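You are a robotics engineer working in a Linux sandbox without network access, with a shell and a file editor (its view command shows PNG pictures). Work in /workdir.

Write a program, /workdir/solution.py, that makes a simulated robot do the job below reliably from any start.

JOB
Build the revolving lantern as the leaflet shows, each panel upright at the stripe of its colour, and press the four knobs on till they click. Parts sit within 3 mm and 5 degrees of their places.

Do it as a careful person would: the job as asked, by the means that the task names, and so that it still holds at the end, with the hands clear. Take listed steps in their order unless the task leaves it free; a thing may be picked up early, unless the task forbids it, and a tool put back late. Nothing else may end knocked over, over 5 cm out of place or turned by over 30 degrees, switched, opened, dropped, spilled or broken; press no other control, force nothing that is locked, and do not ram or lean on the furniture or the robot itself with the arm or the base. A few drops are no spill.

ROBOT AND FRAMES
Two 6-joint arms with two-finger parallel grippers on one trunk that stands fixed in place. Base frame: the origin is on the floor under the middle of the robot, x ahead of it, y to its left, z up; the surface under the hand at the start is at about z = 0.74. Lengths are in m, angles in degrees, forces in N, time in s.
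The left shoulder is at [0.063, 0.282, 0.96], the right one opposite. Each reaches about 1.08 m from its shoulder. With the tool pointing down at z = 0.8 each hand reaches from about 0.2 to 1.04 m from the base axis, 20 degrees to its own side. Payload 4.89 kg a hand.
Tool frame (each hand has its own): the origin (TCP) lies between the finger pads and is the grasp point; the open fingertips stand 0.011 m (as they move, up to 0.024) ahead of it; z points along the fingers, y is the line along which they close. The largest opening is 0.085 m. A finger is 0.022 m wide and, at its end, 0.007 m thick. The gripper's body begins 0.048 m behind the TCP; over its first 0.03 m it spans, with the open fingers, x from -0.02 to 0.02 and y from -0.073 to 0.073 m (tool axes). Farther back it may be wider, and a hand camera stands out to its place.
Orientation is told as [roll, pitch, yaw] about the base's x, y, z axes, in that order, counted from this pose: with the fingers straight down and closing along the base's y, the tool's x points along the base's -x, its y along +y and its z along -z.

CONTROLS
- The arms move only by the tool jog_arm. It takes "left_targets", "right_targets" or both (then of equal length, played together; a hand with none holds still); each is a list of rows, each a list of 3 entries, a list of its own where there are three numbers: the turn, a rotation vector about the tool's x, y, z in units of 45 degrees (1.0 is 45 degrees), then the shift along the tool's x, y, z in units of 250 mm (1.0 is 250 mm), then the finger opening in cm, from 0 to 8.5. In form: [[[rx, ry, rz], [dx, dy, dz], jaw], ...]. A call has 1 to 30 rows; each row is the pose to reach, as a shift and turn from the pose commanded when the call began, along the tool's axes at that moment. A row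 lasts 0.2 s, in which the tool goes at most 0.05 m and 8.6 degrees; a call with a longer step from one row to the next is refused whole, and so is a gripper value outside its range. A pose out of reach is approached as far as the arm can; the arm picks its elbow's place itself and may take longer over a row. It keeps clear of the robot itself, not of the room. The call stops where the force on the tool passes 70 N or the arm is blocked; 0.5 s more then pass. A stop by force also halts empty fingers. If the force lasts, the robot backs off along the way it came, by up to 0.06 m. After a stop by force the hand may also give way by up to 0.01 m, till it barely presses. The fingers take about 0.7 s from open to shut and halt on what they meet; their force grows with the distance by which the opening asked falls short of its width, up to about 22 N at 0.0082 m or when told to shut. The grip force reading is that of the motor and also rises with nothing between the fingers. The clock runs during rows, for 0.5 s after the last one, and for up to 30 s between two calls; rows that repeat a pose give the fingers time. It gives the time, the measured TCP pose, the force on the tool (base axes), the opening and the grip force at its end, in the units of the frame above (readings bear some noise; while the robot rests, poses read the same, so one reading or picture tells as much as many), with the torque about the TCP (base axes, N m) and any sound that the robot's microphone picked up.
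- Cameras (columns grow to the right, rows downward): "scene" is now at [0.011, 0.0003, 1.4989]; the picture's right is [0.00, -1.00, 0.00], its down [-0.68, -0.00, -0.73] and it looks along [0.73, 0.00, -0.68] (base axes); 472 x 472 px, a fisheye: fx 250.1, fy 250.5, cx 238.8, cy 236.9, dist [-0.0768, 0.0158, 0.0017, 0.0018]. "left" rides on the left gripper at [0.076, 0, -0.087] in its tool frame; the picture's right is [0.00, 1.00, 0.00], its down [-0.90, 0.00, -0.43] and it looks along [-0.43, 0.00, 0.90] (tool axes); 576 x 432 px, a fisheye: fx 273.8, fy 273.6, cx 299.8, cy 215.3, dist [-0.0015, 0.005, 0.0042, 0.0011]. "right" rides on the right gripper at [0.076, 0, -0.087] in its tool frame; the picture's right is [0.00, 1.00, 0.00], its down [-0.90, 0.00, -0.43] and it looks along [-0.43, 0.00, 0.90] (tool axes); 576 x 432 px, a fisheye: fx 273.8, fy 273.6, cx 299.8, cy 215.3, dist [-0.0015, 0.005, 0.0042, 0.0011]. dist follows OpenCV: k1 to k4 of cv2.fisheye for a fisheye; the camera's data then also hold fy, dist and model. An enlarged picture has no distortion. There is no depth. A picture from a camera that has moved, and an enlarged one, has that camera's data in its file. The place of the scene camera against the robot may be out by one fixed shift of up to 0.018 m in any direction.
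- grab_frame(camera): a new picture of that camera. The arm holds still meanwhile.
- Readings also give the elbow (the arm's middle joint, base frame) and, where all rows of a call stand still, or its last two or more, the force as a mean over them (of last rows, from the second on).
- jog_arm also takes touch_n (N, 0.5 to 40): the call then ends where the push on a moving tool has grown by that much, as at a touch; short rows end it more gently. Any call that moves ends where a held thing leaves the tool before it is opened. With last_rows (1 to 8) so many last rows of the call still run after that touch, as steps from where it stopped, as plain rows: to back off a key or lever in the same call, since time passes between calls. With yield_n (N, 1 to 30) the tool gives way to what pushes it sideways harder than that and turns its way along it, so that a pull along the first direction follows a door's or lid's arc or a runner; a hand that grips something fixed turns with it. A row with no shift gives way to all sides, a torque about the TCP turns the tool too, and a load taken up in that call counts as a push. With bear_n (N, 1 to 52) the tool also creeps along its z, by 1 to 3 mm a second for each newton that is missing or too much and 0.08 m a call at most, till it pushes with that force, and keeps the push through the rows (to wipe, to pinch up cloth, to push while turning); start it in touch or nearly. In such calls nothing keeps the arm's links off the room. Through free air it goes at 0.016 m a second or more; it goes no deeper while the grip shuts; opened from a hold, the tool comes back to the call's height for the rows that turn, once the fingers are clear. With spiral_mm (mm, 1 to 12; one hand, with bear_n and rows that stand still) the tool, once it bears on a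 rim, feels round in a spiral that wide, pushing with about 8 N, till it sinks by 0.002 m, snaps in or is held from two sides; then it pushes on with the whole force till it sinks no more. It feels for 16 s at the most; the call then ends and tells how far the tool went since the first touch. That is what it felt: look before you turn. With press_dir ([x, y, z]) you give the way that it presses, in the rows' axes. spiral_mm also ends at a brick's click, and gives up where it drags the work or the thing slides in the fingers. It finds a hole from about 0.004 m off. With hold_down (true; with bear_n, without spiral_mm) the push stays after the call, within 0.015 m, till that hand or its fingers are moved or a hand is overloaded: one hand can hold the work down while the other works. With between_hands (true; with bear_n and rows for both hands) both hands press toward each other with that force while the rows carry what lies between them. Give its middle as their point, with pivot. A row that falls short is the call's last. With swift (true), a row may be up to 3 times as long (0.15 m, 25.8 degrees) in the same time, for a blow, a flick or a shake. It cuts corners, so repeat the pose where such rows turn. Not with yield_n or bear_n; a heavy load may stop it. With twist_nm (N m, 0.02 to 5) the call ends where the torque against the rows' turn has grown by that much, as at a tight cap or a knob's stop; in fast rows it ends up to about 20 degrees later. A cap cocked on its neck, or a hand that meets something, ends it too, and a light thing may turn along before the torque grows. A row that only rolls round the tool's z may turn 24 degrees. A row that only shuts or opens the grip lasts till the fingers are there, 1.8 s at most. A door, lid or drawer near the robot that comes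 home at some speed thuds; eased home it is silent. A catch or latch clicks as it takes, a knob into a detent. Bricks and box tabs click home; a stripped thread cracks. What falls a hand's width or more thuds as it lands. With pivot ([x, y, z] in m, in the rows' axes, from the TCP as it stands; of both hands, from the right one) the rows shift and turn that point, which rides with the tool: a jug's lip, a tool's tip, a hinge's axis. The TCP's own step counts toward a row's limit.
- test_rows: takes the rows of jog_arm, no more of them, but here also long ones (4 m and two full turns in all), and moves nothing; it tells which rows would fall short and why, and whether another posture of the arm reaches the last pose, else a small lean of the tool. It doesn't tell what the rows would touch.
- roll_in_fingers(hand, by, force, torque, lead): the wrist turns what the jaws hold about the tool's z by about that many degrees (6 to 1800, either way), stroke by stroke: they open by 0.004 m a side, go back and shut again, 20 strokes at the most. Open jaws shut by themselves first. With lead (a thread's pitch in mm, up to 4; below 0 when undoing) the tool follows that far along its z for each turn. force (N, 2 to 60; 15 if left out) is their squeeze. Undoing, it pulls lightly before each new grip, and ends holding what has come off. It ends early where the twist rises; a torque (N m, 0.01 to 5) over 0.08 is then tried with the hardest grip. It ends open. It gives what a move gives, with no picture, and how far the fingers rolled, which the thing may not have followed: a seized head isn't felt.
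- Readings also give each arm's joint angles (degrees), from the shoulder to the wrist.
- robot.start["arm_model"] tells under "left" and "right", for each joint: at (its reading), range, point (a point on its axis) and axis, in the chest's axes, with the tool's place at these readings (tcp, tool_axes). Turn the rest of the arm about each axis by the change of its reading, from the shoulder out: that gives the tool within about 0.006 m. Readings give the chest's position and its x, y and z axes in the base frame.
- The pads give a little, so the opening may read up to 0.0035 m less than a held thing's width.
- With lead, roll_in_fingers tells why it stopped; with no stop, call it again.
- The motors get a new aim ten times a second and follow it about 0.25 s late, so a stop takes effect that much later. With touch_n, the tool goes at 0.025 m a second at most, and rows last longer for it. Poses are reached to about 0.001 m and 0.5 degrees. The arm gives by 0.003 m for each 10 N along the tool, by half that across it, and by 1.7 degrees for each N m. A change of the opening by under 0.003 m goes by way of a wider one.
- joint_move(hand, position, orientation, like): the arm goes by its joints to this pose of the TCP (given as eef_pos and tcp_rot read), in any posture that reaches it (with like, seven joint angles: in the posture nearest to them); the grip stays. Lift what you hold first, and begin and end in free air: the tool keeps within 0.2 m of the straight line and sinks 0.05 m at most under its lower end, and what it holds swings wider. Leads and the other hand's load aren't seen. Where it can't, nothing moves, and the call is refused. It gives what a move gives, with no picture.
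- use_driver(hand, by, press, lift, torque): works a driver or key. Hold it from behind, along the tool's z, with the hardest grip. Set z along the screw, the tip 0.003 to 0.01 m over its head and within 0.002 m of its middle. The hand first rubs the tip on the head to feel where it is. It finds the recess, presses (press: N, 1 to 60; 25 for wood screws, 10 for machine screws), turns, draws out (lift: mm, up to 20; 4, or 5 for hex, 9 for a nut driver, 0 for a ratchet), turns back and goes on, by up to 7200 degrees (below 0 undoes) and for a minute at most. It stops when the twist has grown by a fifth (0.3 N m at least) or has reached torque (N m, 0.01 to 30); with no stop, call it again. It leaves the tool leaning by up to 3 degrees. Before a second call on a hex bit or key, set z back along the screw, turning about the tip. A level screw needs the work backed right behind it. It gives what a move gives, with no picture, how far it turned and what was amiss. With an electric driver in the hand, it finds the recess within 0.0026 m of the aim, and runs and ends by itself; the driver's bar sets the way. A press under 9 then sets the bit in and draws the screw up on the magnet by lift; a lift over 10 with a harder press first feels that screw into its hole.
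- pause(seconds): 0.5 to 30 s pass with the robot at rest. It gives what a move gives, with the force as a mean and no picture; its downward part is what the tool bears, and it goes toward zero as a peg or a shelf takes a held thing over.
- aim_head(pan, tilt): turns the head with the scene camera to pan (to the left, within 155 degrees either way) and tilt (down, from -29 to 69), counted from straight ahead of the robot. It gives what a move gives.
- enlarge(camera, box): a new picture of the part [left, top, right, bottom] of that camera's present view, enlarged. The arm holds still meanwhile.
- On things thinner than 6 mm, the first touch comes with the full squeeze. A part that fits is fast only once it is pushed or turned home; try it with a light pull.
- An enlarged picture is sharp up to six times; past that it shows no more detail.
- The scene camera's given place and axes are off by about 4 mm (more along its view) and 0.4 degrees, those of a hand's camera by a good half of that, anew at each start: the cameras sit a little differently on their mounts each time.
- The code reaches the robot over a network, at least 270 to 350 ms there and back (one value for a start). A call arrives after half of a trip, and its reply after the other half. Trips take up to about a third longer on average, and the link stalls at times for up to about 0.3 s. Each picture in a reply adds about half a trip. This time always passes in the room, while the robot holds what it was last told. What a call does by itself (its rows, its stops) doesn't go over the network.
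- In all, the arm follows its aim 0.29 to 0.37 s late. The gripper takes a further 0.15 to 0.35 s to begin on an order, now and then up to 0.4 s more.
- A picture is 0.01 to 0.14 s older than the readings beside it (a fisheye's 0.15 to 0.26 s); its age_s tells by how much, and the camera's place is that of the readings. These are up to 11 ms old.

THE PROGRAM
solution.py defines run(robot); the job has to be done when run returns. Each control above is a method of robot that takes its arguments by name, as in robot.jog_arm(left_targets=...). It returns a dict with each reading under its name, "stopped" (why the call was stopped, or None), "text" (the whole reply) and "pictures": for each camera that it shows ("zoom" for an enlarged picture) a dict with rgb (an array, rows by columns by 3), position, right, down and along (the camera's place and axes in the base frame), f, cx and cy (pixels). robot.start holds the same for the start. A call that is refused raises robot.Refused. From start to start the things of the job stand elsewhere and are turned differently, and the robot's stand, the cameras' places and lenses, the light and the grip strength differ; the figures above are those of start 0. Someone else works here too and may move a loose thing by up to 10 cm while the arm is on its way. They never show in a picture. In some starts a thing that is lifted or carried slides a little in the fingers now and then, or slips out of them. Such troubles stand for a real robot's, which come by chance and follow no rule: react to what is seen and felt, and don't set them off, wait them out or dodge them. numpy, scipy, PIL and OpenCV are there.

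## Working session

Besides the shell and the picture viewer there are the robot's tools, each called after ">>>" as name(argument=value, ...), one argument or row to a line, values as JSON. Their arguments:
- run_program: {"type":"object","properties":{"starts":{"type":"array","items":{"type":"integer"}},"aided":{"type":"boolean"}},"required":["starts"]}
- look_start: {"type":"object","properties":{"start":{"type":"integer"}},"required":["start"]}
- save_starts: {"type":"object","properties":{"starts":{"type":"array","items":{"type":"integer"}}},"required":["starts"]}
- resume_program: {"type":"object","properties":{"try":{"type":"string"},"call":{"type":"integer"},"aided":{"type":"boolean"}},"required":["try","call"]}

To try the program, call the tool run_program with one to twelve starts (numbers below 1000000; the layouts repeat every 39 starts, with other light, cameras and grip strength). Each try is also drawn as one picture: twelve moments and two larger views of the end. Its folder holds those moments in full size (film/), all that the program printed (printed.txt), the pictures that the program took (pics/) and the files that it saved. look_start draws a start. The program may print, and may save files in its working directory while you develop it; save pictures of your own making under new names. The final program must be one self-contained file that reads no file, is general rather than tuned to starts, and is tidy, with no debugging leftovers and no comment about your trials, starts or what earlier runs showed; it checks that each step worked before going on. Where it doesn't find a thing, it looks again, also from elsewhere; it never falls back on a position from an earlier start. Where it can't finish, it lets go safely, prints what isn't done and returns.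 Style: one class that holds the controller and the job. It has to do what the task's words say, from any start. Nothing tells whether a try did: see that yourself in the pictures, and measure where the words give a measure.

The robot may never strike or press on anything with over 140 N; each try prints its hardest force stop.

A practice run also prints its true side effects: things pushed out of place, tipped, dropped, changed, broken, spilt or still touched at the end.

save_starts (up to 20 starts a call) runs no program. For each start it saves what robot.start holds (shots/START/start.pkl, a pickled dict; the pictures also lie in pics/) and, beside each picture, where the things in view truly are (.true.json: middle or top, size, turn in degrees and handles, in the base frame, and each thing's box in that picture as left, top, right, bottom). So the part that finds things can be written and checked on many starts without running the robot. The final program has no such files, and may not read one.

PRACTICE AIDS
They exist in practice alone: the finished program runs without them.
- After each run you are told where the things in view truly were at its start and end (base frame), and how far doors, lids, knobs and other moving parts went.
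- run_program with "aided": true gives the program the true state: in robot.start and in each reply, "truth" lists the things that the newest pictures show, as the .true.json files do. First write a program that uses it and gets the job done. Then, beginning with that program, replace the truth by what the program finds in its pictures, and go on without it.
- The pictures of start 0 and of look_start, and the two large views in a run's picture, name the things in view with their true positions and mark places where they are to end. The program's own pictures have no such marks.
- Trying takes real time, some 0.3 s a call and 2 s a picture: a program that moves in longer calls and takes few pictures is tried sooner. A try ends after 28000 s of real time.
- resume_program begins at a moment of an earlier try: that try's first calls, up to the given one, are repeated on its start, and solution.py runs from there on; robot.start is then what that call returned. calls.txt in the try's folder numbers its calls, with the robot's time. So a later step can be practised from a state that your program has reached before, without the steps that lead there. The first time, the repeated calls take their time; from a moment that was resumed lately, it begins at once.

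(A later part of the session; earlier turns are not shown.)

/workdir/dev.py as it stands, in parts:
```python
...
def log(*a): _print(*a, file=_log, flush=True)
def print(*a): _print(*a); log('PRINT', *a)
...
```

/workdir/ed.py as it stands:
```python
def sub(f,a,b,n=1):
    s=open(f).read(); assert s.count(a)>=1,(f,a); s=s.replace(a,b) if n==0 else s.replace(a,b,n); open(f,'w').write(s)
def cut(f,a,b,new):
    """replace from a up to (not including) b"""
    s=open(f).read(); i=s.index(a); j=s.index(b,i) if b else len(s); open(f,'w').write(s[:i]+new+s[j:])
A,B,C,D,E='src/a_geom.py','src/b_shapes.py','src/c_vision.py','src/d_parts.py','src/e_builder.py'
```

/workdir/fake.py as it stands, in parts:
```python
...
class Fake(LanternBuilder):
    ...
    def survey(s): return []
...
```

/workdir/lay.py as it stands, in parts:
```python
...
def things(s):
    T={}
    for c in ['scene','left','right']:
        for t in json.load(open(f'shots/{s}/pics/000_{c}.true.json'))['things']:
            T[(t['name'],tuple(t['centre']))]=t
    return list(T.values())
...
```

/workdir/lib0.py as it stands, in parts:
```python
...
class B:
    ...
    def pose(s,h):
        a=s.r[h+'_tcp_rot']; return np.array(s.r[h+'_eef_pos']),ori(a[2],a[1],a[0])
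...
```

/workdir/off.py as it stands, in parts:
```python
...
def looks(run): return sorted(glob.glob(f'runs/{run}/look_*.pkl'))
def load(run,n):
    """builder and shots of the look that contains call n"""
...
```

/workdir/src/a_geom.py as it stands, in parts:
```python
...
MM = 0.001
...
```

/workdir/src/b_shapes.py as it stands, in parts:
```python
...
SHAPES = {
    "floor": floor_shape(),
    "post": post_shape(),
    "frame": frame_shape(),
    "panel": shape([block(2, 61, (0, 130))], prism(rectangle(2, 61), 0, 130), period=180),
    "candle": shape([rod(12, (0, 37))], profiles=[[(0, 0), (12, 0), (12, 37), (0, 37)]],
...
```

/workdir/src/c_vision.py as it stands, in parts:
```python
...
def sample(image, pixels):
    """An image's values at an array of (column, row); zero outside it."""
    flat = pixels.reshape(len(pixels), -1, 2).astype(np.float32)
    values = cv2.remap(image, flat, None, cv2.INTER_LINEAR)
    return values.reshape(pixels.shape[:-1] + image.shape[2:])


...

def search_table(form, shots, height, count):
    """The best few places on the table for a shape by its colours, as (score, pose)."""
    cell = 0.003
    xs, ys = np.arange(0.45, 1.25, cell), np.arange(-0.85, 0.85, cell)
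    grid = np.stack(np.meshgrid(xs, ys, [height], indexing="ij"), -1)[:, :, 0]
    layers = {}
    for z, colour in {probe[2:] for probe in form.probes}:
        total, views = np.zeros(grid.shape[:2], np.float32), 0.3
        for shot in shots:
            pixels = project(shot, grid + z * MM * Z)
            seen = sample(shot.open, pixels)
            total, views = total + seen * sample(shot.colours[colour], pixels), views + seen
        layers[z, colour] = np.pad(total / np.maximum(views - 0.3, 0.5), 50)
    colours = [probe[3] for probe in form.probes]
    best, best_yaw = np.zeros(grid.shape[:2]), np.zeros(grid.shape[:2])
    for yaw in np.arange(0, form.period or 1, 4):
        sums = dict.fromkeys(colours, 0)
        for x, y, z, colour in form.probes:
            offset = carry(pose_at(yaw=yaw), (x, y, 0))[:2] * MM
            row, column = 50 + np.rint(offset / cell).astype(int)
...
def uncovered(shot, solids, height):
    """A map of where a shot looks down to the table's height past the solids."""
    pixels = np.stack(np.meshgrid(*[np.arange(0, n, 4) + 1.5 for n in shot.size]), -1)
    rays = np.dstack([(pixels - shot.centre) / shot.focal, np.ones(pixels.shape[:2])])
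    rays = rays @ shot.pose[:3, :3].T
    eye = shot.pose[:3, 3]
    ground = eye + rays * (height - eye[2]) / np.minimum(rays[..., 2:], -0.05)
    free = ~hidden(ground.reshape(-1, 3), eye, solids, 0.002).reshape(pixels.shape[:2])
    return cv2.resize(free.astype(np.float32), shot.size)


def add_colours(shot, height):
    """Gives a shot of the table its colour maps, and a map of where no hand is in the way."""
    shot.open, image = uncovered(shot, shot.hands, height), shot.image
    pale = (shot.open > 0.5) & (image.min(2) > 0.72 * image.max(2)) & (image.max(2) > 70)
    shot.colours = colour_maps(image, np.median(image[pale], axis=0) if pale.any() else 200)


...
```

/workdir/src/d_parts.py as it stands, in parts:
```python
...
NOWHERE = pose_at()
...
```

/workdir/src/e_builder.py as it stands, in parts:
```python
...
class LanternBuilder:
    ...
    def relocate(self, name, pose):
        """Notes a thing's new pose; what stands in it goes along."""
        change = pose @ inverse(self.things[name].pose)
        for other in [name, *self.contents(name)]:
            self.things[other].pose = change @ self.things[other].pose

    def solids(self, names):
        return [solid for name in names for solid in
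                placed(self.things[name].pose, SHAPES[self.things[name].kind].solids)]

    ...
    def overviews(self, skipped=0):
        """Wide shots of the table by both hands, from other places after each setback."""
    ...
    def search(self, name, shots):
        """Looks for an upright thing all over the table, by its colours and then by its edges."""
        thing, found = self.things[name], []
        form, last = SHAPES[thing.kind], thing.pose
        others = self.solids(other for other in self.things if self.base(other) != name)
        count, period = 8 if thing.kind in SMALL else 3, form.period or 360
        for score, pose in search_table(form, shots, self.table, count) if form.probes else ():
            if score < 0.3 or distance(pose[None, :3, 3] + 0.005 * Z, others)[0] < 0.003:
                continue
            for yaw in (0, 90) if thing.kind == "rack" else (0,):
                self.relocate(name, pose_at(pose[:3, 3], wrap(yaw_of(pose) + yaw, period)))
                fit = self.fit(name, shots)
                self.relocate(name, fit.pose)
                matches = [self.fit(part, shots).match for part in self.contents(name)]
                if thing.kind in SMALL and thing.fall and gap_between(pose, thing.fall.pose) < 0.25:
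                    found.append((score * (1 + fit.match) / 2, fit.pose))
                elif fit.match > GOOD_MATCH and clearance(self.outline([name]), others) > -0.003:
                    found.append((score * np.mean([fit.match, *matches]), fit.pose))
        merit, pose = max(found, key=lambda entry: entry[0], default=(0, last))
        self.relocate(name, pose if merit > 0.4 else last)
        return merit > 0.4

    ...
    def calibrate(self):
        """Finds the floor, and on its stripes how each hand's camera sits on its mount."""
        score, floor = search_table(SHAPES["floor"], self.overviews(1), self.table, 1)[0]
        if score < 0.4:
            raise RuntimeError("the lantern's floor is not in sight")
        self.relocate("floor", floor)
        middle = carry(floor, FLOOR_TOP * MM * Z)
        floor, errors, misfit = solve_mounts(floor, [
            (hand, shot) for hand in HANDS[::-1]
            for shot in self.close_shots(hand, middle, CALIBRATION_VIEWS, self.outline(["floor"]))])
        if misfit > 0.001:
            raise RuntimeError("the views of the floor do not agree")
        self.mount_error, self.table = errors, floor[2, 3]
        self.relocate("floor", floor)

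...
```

```bash
cd /workdir; python - <<'E'
from ed import *
sub(C,'''def search_table(form, shots, height, count):
    """The best few places on the table for a shape by its colours, as (score, pose)."""''',
'''def search_table(form, shots, height, solids, count):
    """The best few places among solids on the table for a shape's colours, as (score, pose)."""''')
sub(C,'''            seen = sample(shot.open, pixels)
            total''','''            seen = sample(uncovered(shot, shot.hands + solids, height + z * MM), pixels)
            total''')
sub(C,'''"""A map of where a shot looks down to the table's height past the solids."""''','''"""A map of where a shot looks down to a height past the solids."""''')
sub(E,'search_table(form, shots, self.table, count) if form.probes else ():','search_table(form, shots, self.table, others, count):')
sub(E,'search_table(SHAPES["floor"], self.overviews(1), self.table, 1)[0]','search_table(SHAPES["floor"], self.overviews(1), self.table, [], 1)[0]')
sub(C,'''    cell = 0.003
''','''    if not form.probes:
        return []
    cell = 0.003
''')
E
cat >> off.py <<'E'
def survey_shots(run,calls):
    shots=[]
    for n in calls:
        b,s=load(run,n); s=s[-1]; add_colours(s,b.table); shots.append(s)
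    return b,shots
def surveys(run):
    """call numbers of the shots of each survey"""
    out=[]; L=open(f'runs/{run}/log.txt').read().split('\n'); ns=[int(f[-8:-4]) for f in looks(run)]; first=None
    import re
    for l in L:
        m=re.match(r'  fit .* @(\d+)',l)
        if m: first=int(m[1])
        if l.startswith(' SURVEY'):
            k=ns.index(first); out.append(ns[k:k+(4 if ns[k+2]-ns[k+1]>3 and (k+4>=len(ns) or ns[k+3]-ns[k+2]==3 and ns[k+2]-ns[k+1]>3) else 6)])
    return out
E
cat > t29.py <<'E'
exec(open('off.py').read())
import re
for run in sys.argv[1:]:
    S=surveys(run)
    for calls in S[:3 if 'start27' in run else 1]:
        b,shots=survey_shots(run,calls); b.overviews=lambda: shots
        for n,t in b.things.items():
            if not t.holder and n!='floor': b.relocate(n,NOWHERE)
        t=time.process_time(); print(run,calls,b.survey(),{n:t.pose[:2,3].round(3).tolist() for n,t in b.things.items() if t.kind in('knob','candle','drum')},f'{time.process_time()-t:.0f}s',flush=True)
E
python t29.py 037_start27 037_start20 034_start40
```

```text
037_start27 [60, 63, 67, 70] [] {'drum': [1.089, 0.371], 'candle': [0.852, -0.44], 'knob 0': [0.744, 0.209], 'knob 1': [0.969, 0.366], 'knob 2': [0.865, 0.445], 'knob 3': [0.74, 0.462]} 80s
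037_start27 [74, 77, 80, 84, 87, 90] [] {'drum': [1.09, 0.37], 'candle': [0.852, -0.44], 'knob 0': [0.74, 0.462], 'knob 1': [0.744, 0.209], 'knob 2': [0.969, 0.366], 'knob 3': [0.865, 0.445]} 104s
037_start27 [94, 97, 100, 104, 107, 110] [] {'drum': [1.09, 0.371], 'candle': [0.852, -0.44], 'knob 0': [0.744, 0.209], 'knob 1': [0.74, 0.462], 'knob 2': [0.969, 0.366], 'knob 3': [0.865, 0.445]} 110s
037_start20 [58, 61, 65, 68] [] {'drum': [1.01, 0.445], 'candle': [0.652, -0.05], 'knob 0': [0.735, 0.345], 'knob 1': [0.664, 0.291], 'knob 2': [0.836, 0.416], 'knob 3': [0.734, 0.291]} 78s
034_start40 [58, 61, 65, 68] [] {'drum': [1.006, 0.166], 'candle': [0.794, -0.474], 'knob 0': [0.747, 0.407], 'knob 1': [0.822, 0.356], 'knob 2': [0.812, 0.513], 'knob 3': [0.878, 0.287]} 73s
```

```bash
cd /workdir; ls; wc -l src/*; cat src/e_builder.py | sed -n 1,420p
```

```text
ba0.py
ba1.py
bak
c0.npy
c1.npz
c23.pkl
ctx.sh
dev.py
ed.py
exp_survey.py
f1.txt
f2.txt
fake.py
floors.pkl
g1.py
g2.py
lay.py
lg.sh
lib0.py
marks.pkl
mk.py
mo.py
mont.py
off.py
pics
rl.sh
runs
shots
shp.py
sm.py
solution.py
src
start0
t1.py
t10.py
t11.py
t12.py
t13.py
t14.py
t15.py
t16.py
t17.py
t18.py
t19.py
t2.py
t20.py
t21.py
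t22.py
t23.py
t24.py
t25.py
t26.py
t27.py
t28.py
t29.py
t3.py
t4.py
t5.py
t6.py
t7.py
t8.py
t9.py
v.jpg
v.png
v21.jpg
v27.jpg
vis0.py
x1.py
x2.py
xall.py
xdrop.py
xf.py
xf.sh
xf_.py
xg.py
xg_.py
xk.py
xr.py
xr.sh
xr_.py
  237 src/a_geom.py
  177 src/b_shapes.py
  326 src/c_vision.py
  129 src/d_parts.py
  897 src/e_builder.py
 1766 total


# -------------------------------------------------------------------------------------- builder

class LanternBuilder:
    """The controller and the job. A step that goes wrong raises RuntimeError."""

    def __init__(self, robot):
        self.robot = robot
        self.readings = start = dict(robot.start)
        self.lens = start["pictures"]
        self.shoulder = {hand: start["chest position"] + np.dot(
            start["arm_model"][hand]["point"][0], start["chest axes"]) for hand in HANDS}
        self.aim = {hand: self.tool(hand) for hand in HANDS}
        self.jaw = dict.fromkeys(HANDS, WIDE_OPEN)
        self.mount_error = dict.fromkeys(HANDS, np.eye(4))
        self.load = dict.fromkeys(HANDS)
        self.clicked = False
        self.setbacks = 0
        self.table = 0.74
        self.fixtures = placed(pose_at(self.table * Z), [block((550, 1300), 800, (0, 190))])
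        self.work_area = []
        self.things = {}
        self.built = {}
        self.drawn = {}
        for kind in ("floor", "post block", "rack", "frame", "drum", "candle"):
            self.add_thing(kind, kind)
        for k in range(4):
            self.add_thing(f"knob {k}", "knob")
            self.add_thing(f"post {k}", "post", "post block", (0, POST_SLOTS[k], 11), -90, 19)
            self.add_thing(f"panel {k}", "panel", "rack", (PANEL_SLOTS[k], 0, 8), 0, 18)

    # ---------------------------------------------------------------------------- what is where

    def add_thing(self, name, kind, holder=None, position=(0, 0, 0), yaw=0, sunk=0):
        self.things[name] = Record(kind=kind, pose=pose_at(np.array(position) * MM, yaw),
                                   holder=holder, sunk=sunk * MM, colour=None, home=None, fall=None)

    def contents(self, holder):
        return [name for name, thing in self.things.items() if thing.holder == holder]

    def others(self, name):
        return [other for other in self.things if other != name]

    def relocate(self, name, pose):
        """Notes a thing's new pose; what stands in it goes along."""
        change = pose @ inverse(self.things[name].pose)
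        for other in [name, *self.contents(name)]:
            self.things[other].pose = change @ self.things[other].pose

    def solids(self, names):
        return [solid for name in names for solid in
                placed(self.things[name].pose, SHAPES[self.things[name].kind].solids)]

    def outline(self, names):
        things = [self.things[name] for name in names]
        return np.concatenate([carry(thing.pose, SHAPES[thing.kind].skeleton) for thing in things])

    def obstacles(self, left_out=(), extra=()):
        names = [name for name in self.things if name not in left_out]
        table = placed(pose_at(self.table * Z), [block((500, 1400), 900, (-50, 0))])
        return Record(solids=self.solids(names) + self.fixtures + table + list(extra),
                      points=self.outline(names))

    def seat(self, place):
        return self.things[place.holder].pose @ place.seat if place.holder else place.seat

    def height(self, name, place):
        """How far a part is above its seat."""
        return self.things[name].pose[2, 3] - self.seat(place)[2, 3]

    def parts_for(self, place):
        """The parts that fit a place of the lantern and are not yet built in."""
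        return [name for name, thing in self.things.items() if name not in self.built.values()
                and (thing.kind, thing.colour) == (place.kind, place.colour)]

    def held(self, hand):
        return [self.load[hand].name] if self.load[hand] else []

    def arm_solids(self, hand):
        """An arm from its elbow on."""
        tool, arm = self.tool(hand), self.posture(hand, self.tool(hand))
        links = [solid for point in (arm.links[14::3] if arm else ())
                 for solid in placed(pose_at(point), [rod(60, 60)])]
        return placed(tool, gripper_solids(self.gap(hand))) + links

    # ------------------------------------------------------------------------------------ moving

    def tool(self, hand):
        return tool_at(self.readings[f"{hand}_eef_pos"], *self.readings[f"{hand}_tcp_rot"][::-1])

    def gap(self, hand):
        return float(np.clip(self.readings[f"{hand}_finger_gap"], 0, WIDE_OPEN))

    def posture(self, hand, pose):
        return arm_posture(self.shoulder[hand], SIDE[hand], pose)

    def take_readings(self, reply):
        self.readings.update(reply)
        self.clicked |= "snap" in str(reply.get("heard"))
        for hand, load in self.load.items():
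            if load:
                self.things[load.name].pose = self.tool(hand) @ load.in_hand

    def jog(self, hand, poses, **options):
        """Takes a tool through poses, one a row; tells whether it was stopped on the way."""
        for first in range(0, len(poses), 30):
            chunk = poses[first:first + 30]
            rows = [[(Rotation.from_matrix(step[:3, :3]).as_rotvec(degrees=True) / 45).tolist(),
                     (step[:3, 3] / 0.25).tolist(), self.jaw[hand] * 100]
                    for step in inverse(self.aim[hand]) @ np.array(chunk)]
            self.take_readings(self.robot.jog_arm(**{f"{hand}_targets": rows}, **options))
            tool, stopped = self.tool(hand), bool(self.readings["stopped"])
            strayed = gap_between(chunk[-1], tool) > 0.005 or turn_between(chunk[-1], tool) > 2
            self.aim[hand] = between(chunk[-1], tool, 1 if stopped or strayed else 0.05)
            self.check_loads()
            if stopped:
                return True
        return False

    def check_loads(self):
        for hand, load in self.load.items():
            if load and self.gap(hand) < 0.4 * load.kit.width:
                self.note_fall(load)
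                raise RuntimeError(f"{load.name} slipped out of the fingers")

    def glide(self, hand, goal, way=None):
        """Goes through free air, straight or along the way that a function of 0 to 1 gives."""
        start = self.aim[hand]
        way = way or (lambda share: between(start, goal, share))
        turn = sum(turn_between(way(share), way(share + 0.25)) for share in (0, 0.25, 0.5, 0.75))
        count = int(np.ceil(max(gap_between(start, goal) / 0.025, turn / 4.5))) + 1
        shares = (1 - np.cos(np.linspace(0, np.pi, count + 1)[1:])) / 2
        if self.jog(hand, [way(share) for share in shares] + [goal]):
            raise RuntimeError(f"the {hand} arm was stopped: {self.readings['stopped']}")

    def feel(self, hand, goal, force, pace=0.004):
        """Goes straight toward a pose by the pace a row; tells whether it touched on the way."""
        start = self.aim[hand]
        count = int(max(gap_between(start, goal) / pace, turn_between(start, goal) / 2)) + 1
        shares = np.linspace(0, 1, count + 1)[1:]
        return self.jog(hand, [between(start, goal, share) for share in shares], touch_n=force)

    def set_jaw(self, hand, opening):
        self.jaw[hand] = min(opening, WIDE_OPEN)
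        self.jog(hand, [self.aim[hand]])

    def body(self, opening, load=None):
        """What moves with a tool, in its frame; the fingers' very ends may come close to things."""
        solids = gripper_solids(opening)
        for end in solids[:4]:
            end.pose[2, 3] -= 0.004
        if load:
            solids += placed(load.in_hand, SHAPES[self.things[load.name].kind].solids)
        return Record(solids=solids, points=skeleton(solids, 0.012))

    def room(self, hand, pose, body, obstacles):
        """The least distance from an arm to the obstacles; below zero if it cannot be there."""
        arm = self.posture(hand, pose)
        if arm is None:
            return -1.0
        room = clearance(carry(pose, body.points), obstacles.solids)
        room = clearance(obstacles.points, placed(pose, body.solids), room)
        return clearance(arm.links[12:], obstacles.solids, room + LINK_RADIUS) - LINK_RADIUS

    def coordinates(self, hand, pose):
        """A tool's position and angles, with the yaw counted the way its wrist has to turn."""
        angles, arm = tool_angles(pose), self.posture(hand, pose)
        if arm is not None:
            angles[0] = arm.heading + arm.turn + wrap(angles[0] - arm.heading - arm.turn)
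        return np.r_[pose[:3, 3], angles]

    def route(self, hand, goal):
        """The stops of a clear way to a pose; it runs above the things wherever the arm can."""
        body = self.body(self.gap(hand), self.load[hand])
        obstacles = self.obstacles(self.held(hand), self.arm_solids(OTHER[hand]))
        ends = np.array([self.coordinates(hand, pose) for pose in (self.aim[hand], goal)])

        def room_at(stop):
            return self.room(hand, tool_at(stop[:3], *stop[3:]), body, obstacles)

        def is_clear(first, second):
            length = np.linalg.norm(second[:3] - first[:3]) + 0.003 * abs(second - first)[3:].sum()
            share = 0
            while share < 1:
                stop = first + share * (second - first)
                room = room_at(stop)
                away = np.linalg.norm(ends[:, :3] - stop[:3], axis=1)
                if room < min(0.018, *(end_rooms - 0.003 + 0.15 * away)):
                    return False
                share += np.clip(room, 0.006, 0.04) / (length + 1e-6)
            return True

        end_rooms = np.array([room_at(end) for end in ends])
        under = -carry(goal, body.points)[:, 2].min() + goal[2, 3]
        clear_height = self.table + TALLEST + under
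        stops = [*ends] + [np.r_[end[0] - back, end[1], height, end[3:]] for end in ends
                           for back in (0, 0.04, 0.1) for height in (end[2], clear_height + 0.025)]
        random = np.random.default_rng(0)
        for _ in range(120):
            stop = ends[0] + np.clip(random.uniform(-0.3, 1.3), 0, 1) * (ends[1] - ends[0])
            stop[:3] += random.uniform((-0.25, -0.2, -0.02), (0.1, 0.2, 0.2))
            stops.append(stop)
        stops = np.array([stop for k, stop in enumerate(stops)
                          if k < 2 or self.posture(hand, tool_at(stop[:3], *stop[3:]))])
        low = np.clip((clear_height + 0.02 - stops[:, 2]) / 0.04, 0, 1)
        steps = stops[:, None] - stops
        costs = (np.linalg.norm(steps[..., :3], axis=2) + 0.05
                 + np.linalg.norm(steps[..., :2], axis=2) * 2 * np.maximum(low[:, None], low))
        cleared = set()
        for _ in range(400):
            before = dijkstra(costs, indices=1, return_predecessors=True)[1]
            path = [0]
            while path[-1] >= 0 and path[-1] != 1:
                path.append(before[path[-1]])
            if path[-1] < 0:
                break
            for first, second in set(zip(path, path[1:])) - cleared:
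                if first > 1 and room_at(stops[first]) < 0.005:
                    costs[first] = costs[:, first] = np.inf
                elif not is_clear(stops[first], stops[second]):
                    costs[first, second] = costs[second, first] = np.inf
                else:
                    cleared.add((first, second))
            if cleared.issuperset(zip(path, path[1:])):
                return stops[path]
        raise RuntimeError(f"there is no clear way for the {hand} hand")

    def travel(self, hand, goal):
        if gap_between(self.aim[hand], goal) < 0.004 and turn_between(self.aim[hand], goal) < 2:
            return
        for stop in self.route(hand, goal)[1:]:
            start = self.coordinates(hand, self.aim[hand])
            if abs(stop - start)[3] > 350:
                start[3] = stop[3] + wrap(start[3] - stop[3])

            def way(share, start=start, stop=stop):
                mixed = start + share * (stop - start)
                return tool_at(mixed[:3], *mixed[3:])

            self.glide(hand, way(1), way)

    def park(self, hand):
        self.travel(hand, tool_at((0.5, SIDE[hand] * 0.5, self.table + 0.38)))

    def station(self, hand):
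        """Sends a hand to where it sees the lantern from the side."""
        bearing = -SIDE[hand] * 42
        position = carry(pose_at(self.things["floor"].pose[:3, 3], bearing), (-0.29, 0, 0.33))
        self.travel(hand, tool_at(position, bearing, -35))
        self.open_wide(hand)

    def open_wide(self, hand):
        if self.jaw[hand] < WIDE_OPEN and not self.load[hand]:
            self.set_jaw(hand, WIDE_OPEN)

    def move_in(self, hand, goal):
        """Travels to a pose, after the other arm has made room for it."""
        other = OTHER[hand]
        arm = Record(solids=self.arm_solids(other), points=self.tool(other)[None, :3, 3])
        beyond = SIDE[other] * (goal[1, 3] - self.things["floor"].pose[1, 3])
        if beyond > 0.13 or self.room(hand, goal, self.body(WIDE_OPEN), arm) < 0.05:
            self.park(other)
        self.travel(hand, goal)

    # ------------------------------------------------------------------------------------ seeing

    def look(self, hands, points=None):
        """Shots from the hands' cameras, enlarged to take in the points, or else wide ones."""
        self.take_readings(self.robot.pause(seconds=0.5))
        shots = []
        for hand in hands:
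            lens, tool = self.lens[hand], self.tool(hand)
            size = np.array(lens["rgb"].shape[1::-1])
            corner, side = np.array([lens["cx"] - 165, 0]), 330
            if points is not None:
                rays = unit(carry(inverse(tool @ CAMERA_MOUNT), points))
                angles = unit(rays[:, :2]) * np.arccos(rays[:, 2:])
                pixels = (lens["cx"], lens["cy"]) + lens["f"] * angles
                low, high = np.clip([pixels.min(0) - 12, pixels.max(0) + 12], 0, size)
                side = int(np.clip((high - low).max(), 96, 400))
                corner = np.clip((low + high - side) / 2, 0, size - side)
            box = [int(edge) for edge in (*corner, *corner + side)]
            picture = self.robot.enlarge(camera=hand, box=box)["pictures"]["zoom"]
            gripper = placed(tool, gripper_solids(self.gap(hand))[:-3])
            shots.append(make_shot(picture, tool, self.mount_error[hand],
                                   gripper + self.arm_solids(OTHER[hand])))
        return shots

    def fit(self, name, shots, spread=None, pivot=None, guess=None):
        """Measures a thing near a guess, or else near where it is thought to be."""
        thing = self.things[name]
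        guess = thing.pose if guess is None else guess
        if spread is None:
            stands = thing.holder or lean_of(guess) < 0.1
            spread = STANDING[thing.kind] if stands else LYING if thing.kind in SMALL else FALLEN
        others = self.solids(self.others(name))
        for shot in shots:
            shot.blockers = shot.hands + others
        return fit_shape(SHAPES[thing.kind], guess, shots, spread, pivot)

    def confirm(self, name, shots, spread=None, least=GOOD_MATCH):
        """Notes a thing's measured pose if it is about where it is thought to be."""
        thing = self.things[name]
        fits = [self.fit(name, shots, spread)]
        if thing.holder == "rack" and fits[0].match < 0.9:
            fits += [self.fit(name, shots, guess=righting(thing) @ thing.pose @ pose_at(pitch=lean))
                     for lean in (-4, 4)]
        fit = best_of(fits)
        if fit.match > least:
            self.relocate(name, fit.pose)
        return fit.match > least

    def overviews(self, skipped=0):
        """Wide shots of the table by both hands, from other places after each setback."""
        shots = []
        for hand in HANDS:
            self.park(OTHER[hand])
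            for x, y in OVERVIEW_SPOTS[self.setbacks % len(OVERVIEW_SPOTS)][skipped:]:
                self.travel(hand, tool_at((x, SIDE[hand] * y, self.table + 0.4), 0, -8))
                self.open_wide(hand)
                shots += self.look([hand])
                shots[-1].hands += self.solids(self.contents("hand"))
                add_colours(shots[-1], self.table)
        return shots

    def close_shots(self, hand, middle, views, points=None):
        """Shots of a spot from those of the views that a hand can take."""
        bearing = np.degrees(np.arctan2(*(middle - self.shoulder[hand])[1::-1]))
        body, obstacles, side, shots = self.body(WIDE_OPEN), self.obstacles(), SIDE[hand], []
        self.park(OTHER[hand])
        for swing, lean, spin, right, down, least in views:
            axes = tool_at((0, 0, 0), bearing - side * swing, -lean) @ pose_at(yaw=side * spin)
            ray = unit(np.array([*np.tan(np.radians([side * right, down])), 1]))
            for length in np.arange(least, 0.5, 0.02):
                pose = shifted(axes, middle - carry(axes @ CAMERA_MOUNT, length * ray))
                if self.room(hand, pose, body, obstacles) > 0.015:
                    self.travel(hand, pose)
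                    shots += self.look([hand], points)
                    break
        if len(shots) < 2:
            raise RuntimeError(f"the {hand} hand cannot get a close look")
        return shots

    def search(self, name, shots):
        """Looks for an upright thing all over the table, by its colours and then by its edges."""
        thing, found = self.things[name], []
        form, last = SHAPES[thing.kind], thing.pose
        others = self.solids(other for other in self.things if self.base(other) != name)
        count, period = 8 if thing.kind in SMALL else 3, form.period or 360
        for score, pose in search_table(form, shots, self.table, others, count):
            if score < 0.3 or distance(pose[None, :3, 3] + 0.005 * Z, others)[0] < 0.003:
                continue
            for yaw in (0, 90) if thing.kind == "rack" else (0,):
                self.relocate(name, pose_at(pose[:3, 3], wrap(yaw_of(pose) + yaw, period)))
                fit = self.fit(name, shots)
                self.relocate(name, fit.pose)
                matches = [self.fit(part, shots).match for part in self.contents(name)]
                if thing.kind in SMALL and thing.fall and gap_between(pose, thing.fall.pose) < 0.25:
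                    found.append((score * (1 + fit.match) / 2, fit.pose))
                elif fit.match > GOOD_MATCH and clearance(self.outline([name]), others) > -0.003:
                    found.append((score * np.mean([fit.match, *matches]), fit.pose))
        merit, pose = max(found, key=lambda entry: entry[0], default=(0, last))
        self.relocate(name, pose if merit > 0.4 else last)
        return merit > 0.4

    def survey(self):
        """Finds anew the things on the table and in its holders; gives those that it cannot."""
        shots = self.overviews()
        astray = {name: thing.pose for name, thing in self.things.items()
                  if not thing.holder and (thing.fall or not self.confirm(name, shots))}
        for name in astray:
            self.relocate(name, NOWHERE)
        missing = [name for name in astray if not self.search(name, shots)]
        for name, pose in astray.items():
            thing = self.things[name]
            if name in missing and not thing.fall:
                self.relocate(name, pose)
            elif name not in missing and thing.kind not in SMALL:
                thing.fall = None
        for name in self.contents("post block") + self.contents("rack"):
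            self.confirm(name, shots)
        if "rack" not in missing:
            self.read_colours(shots)
        return missing

    def read_colours(self, shots):
        """Tells the panels in the rack apart by the colour along their upper edges."""
        names = [name for name in self.contents("rack") if self.things[name].colour is None]
        edge = np.array(list(product((0,), range(-55, 56, 10), (126, 128, 130)))) * MM
        shown = [{colour: sum(sample(shot.open * shot.colours[colour], project(
            shot, carry(self.things[name].pose, edge))).sum() for shot in shots)
                  for colour in STRIPES} for name in names]
        best = max(permutations(STRIPES, len(names)),
                   key=lambda colours: sum(seen[c] for seen, c in zip(shown, colours)))
        for name, colour in zip(names, best):
            self.things[name].colour = colour

    def calibrate(self):
        """Finds the floor, and on its stripes how each hand's camera sits on its mount."""
        score, floor = search_table(SHAPES["floor"], self.overviews(1), self.table, [], 1)[0]
        if score < 0.4:
            raise RuntimeError("the lantern's floor is not in sight")
        self.relocate("floor", floor)
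        middle = carry(floor, FLOOR_TOP * MM * Z)
        floor, errors, misfit = solve_mounts(floor, [
            (hand, shot) for hand in HANDS[::-1]
            for shot in self.close_shots(hand, middle, CALIBRATION_VIEWS, self.outline(["floor"]))])
        if misfit > 0.001:
            raise RuntimeError("the views of the floor do not agree")
        self.mount_error, self.table = errors, floor[2, 3]
        self.relocate("floor", floor)

    # ---------------------------------------------------------------------------------- planning

    def stances(self, hand, kit, pose, rise, upright=np.eye(4)):
        """The grips in which a hand reaches a thing at a pose, and can lift it and draw back."""
        crossing = max(0, -SIDE[hand] * pose[1, 3] - 0.05) / 0.15
        for grip in kit.grips:
            tool = pose @ grip.pose
```

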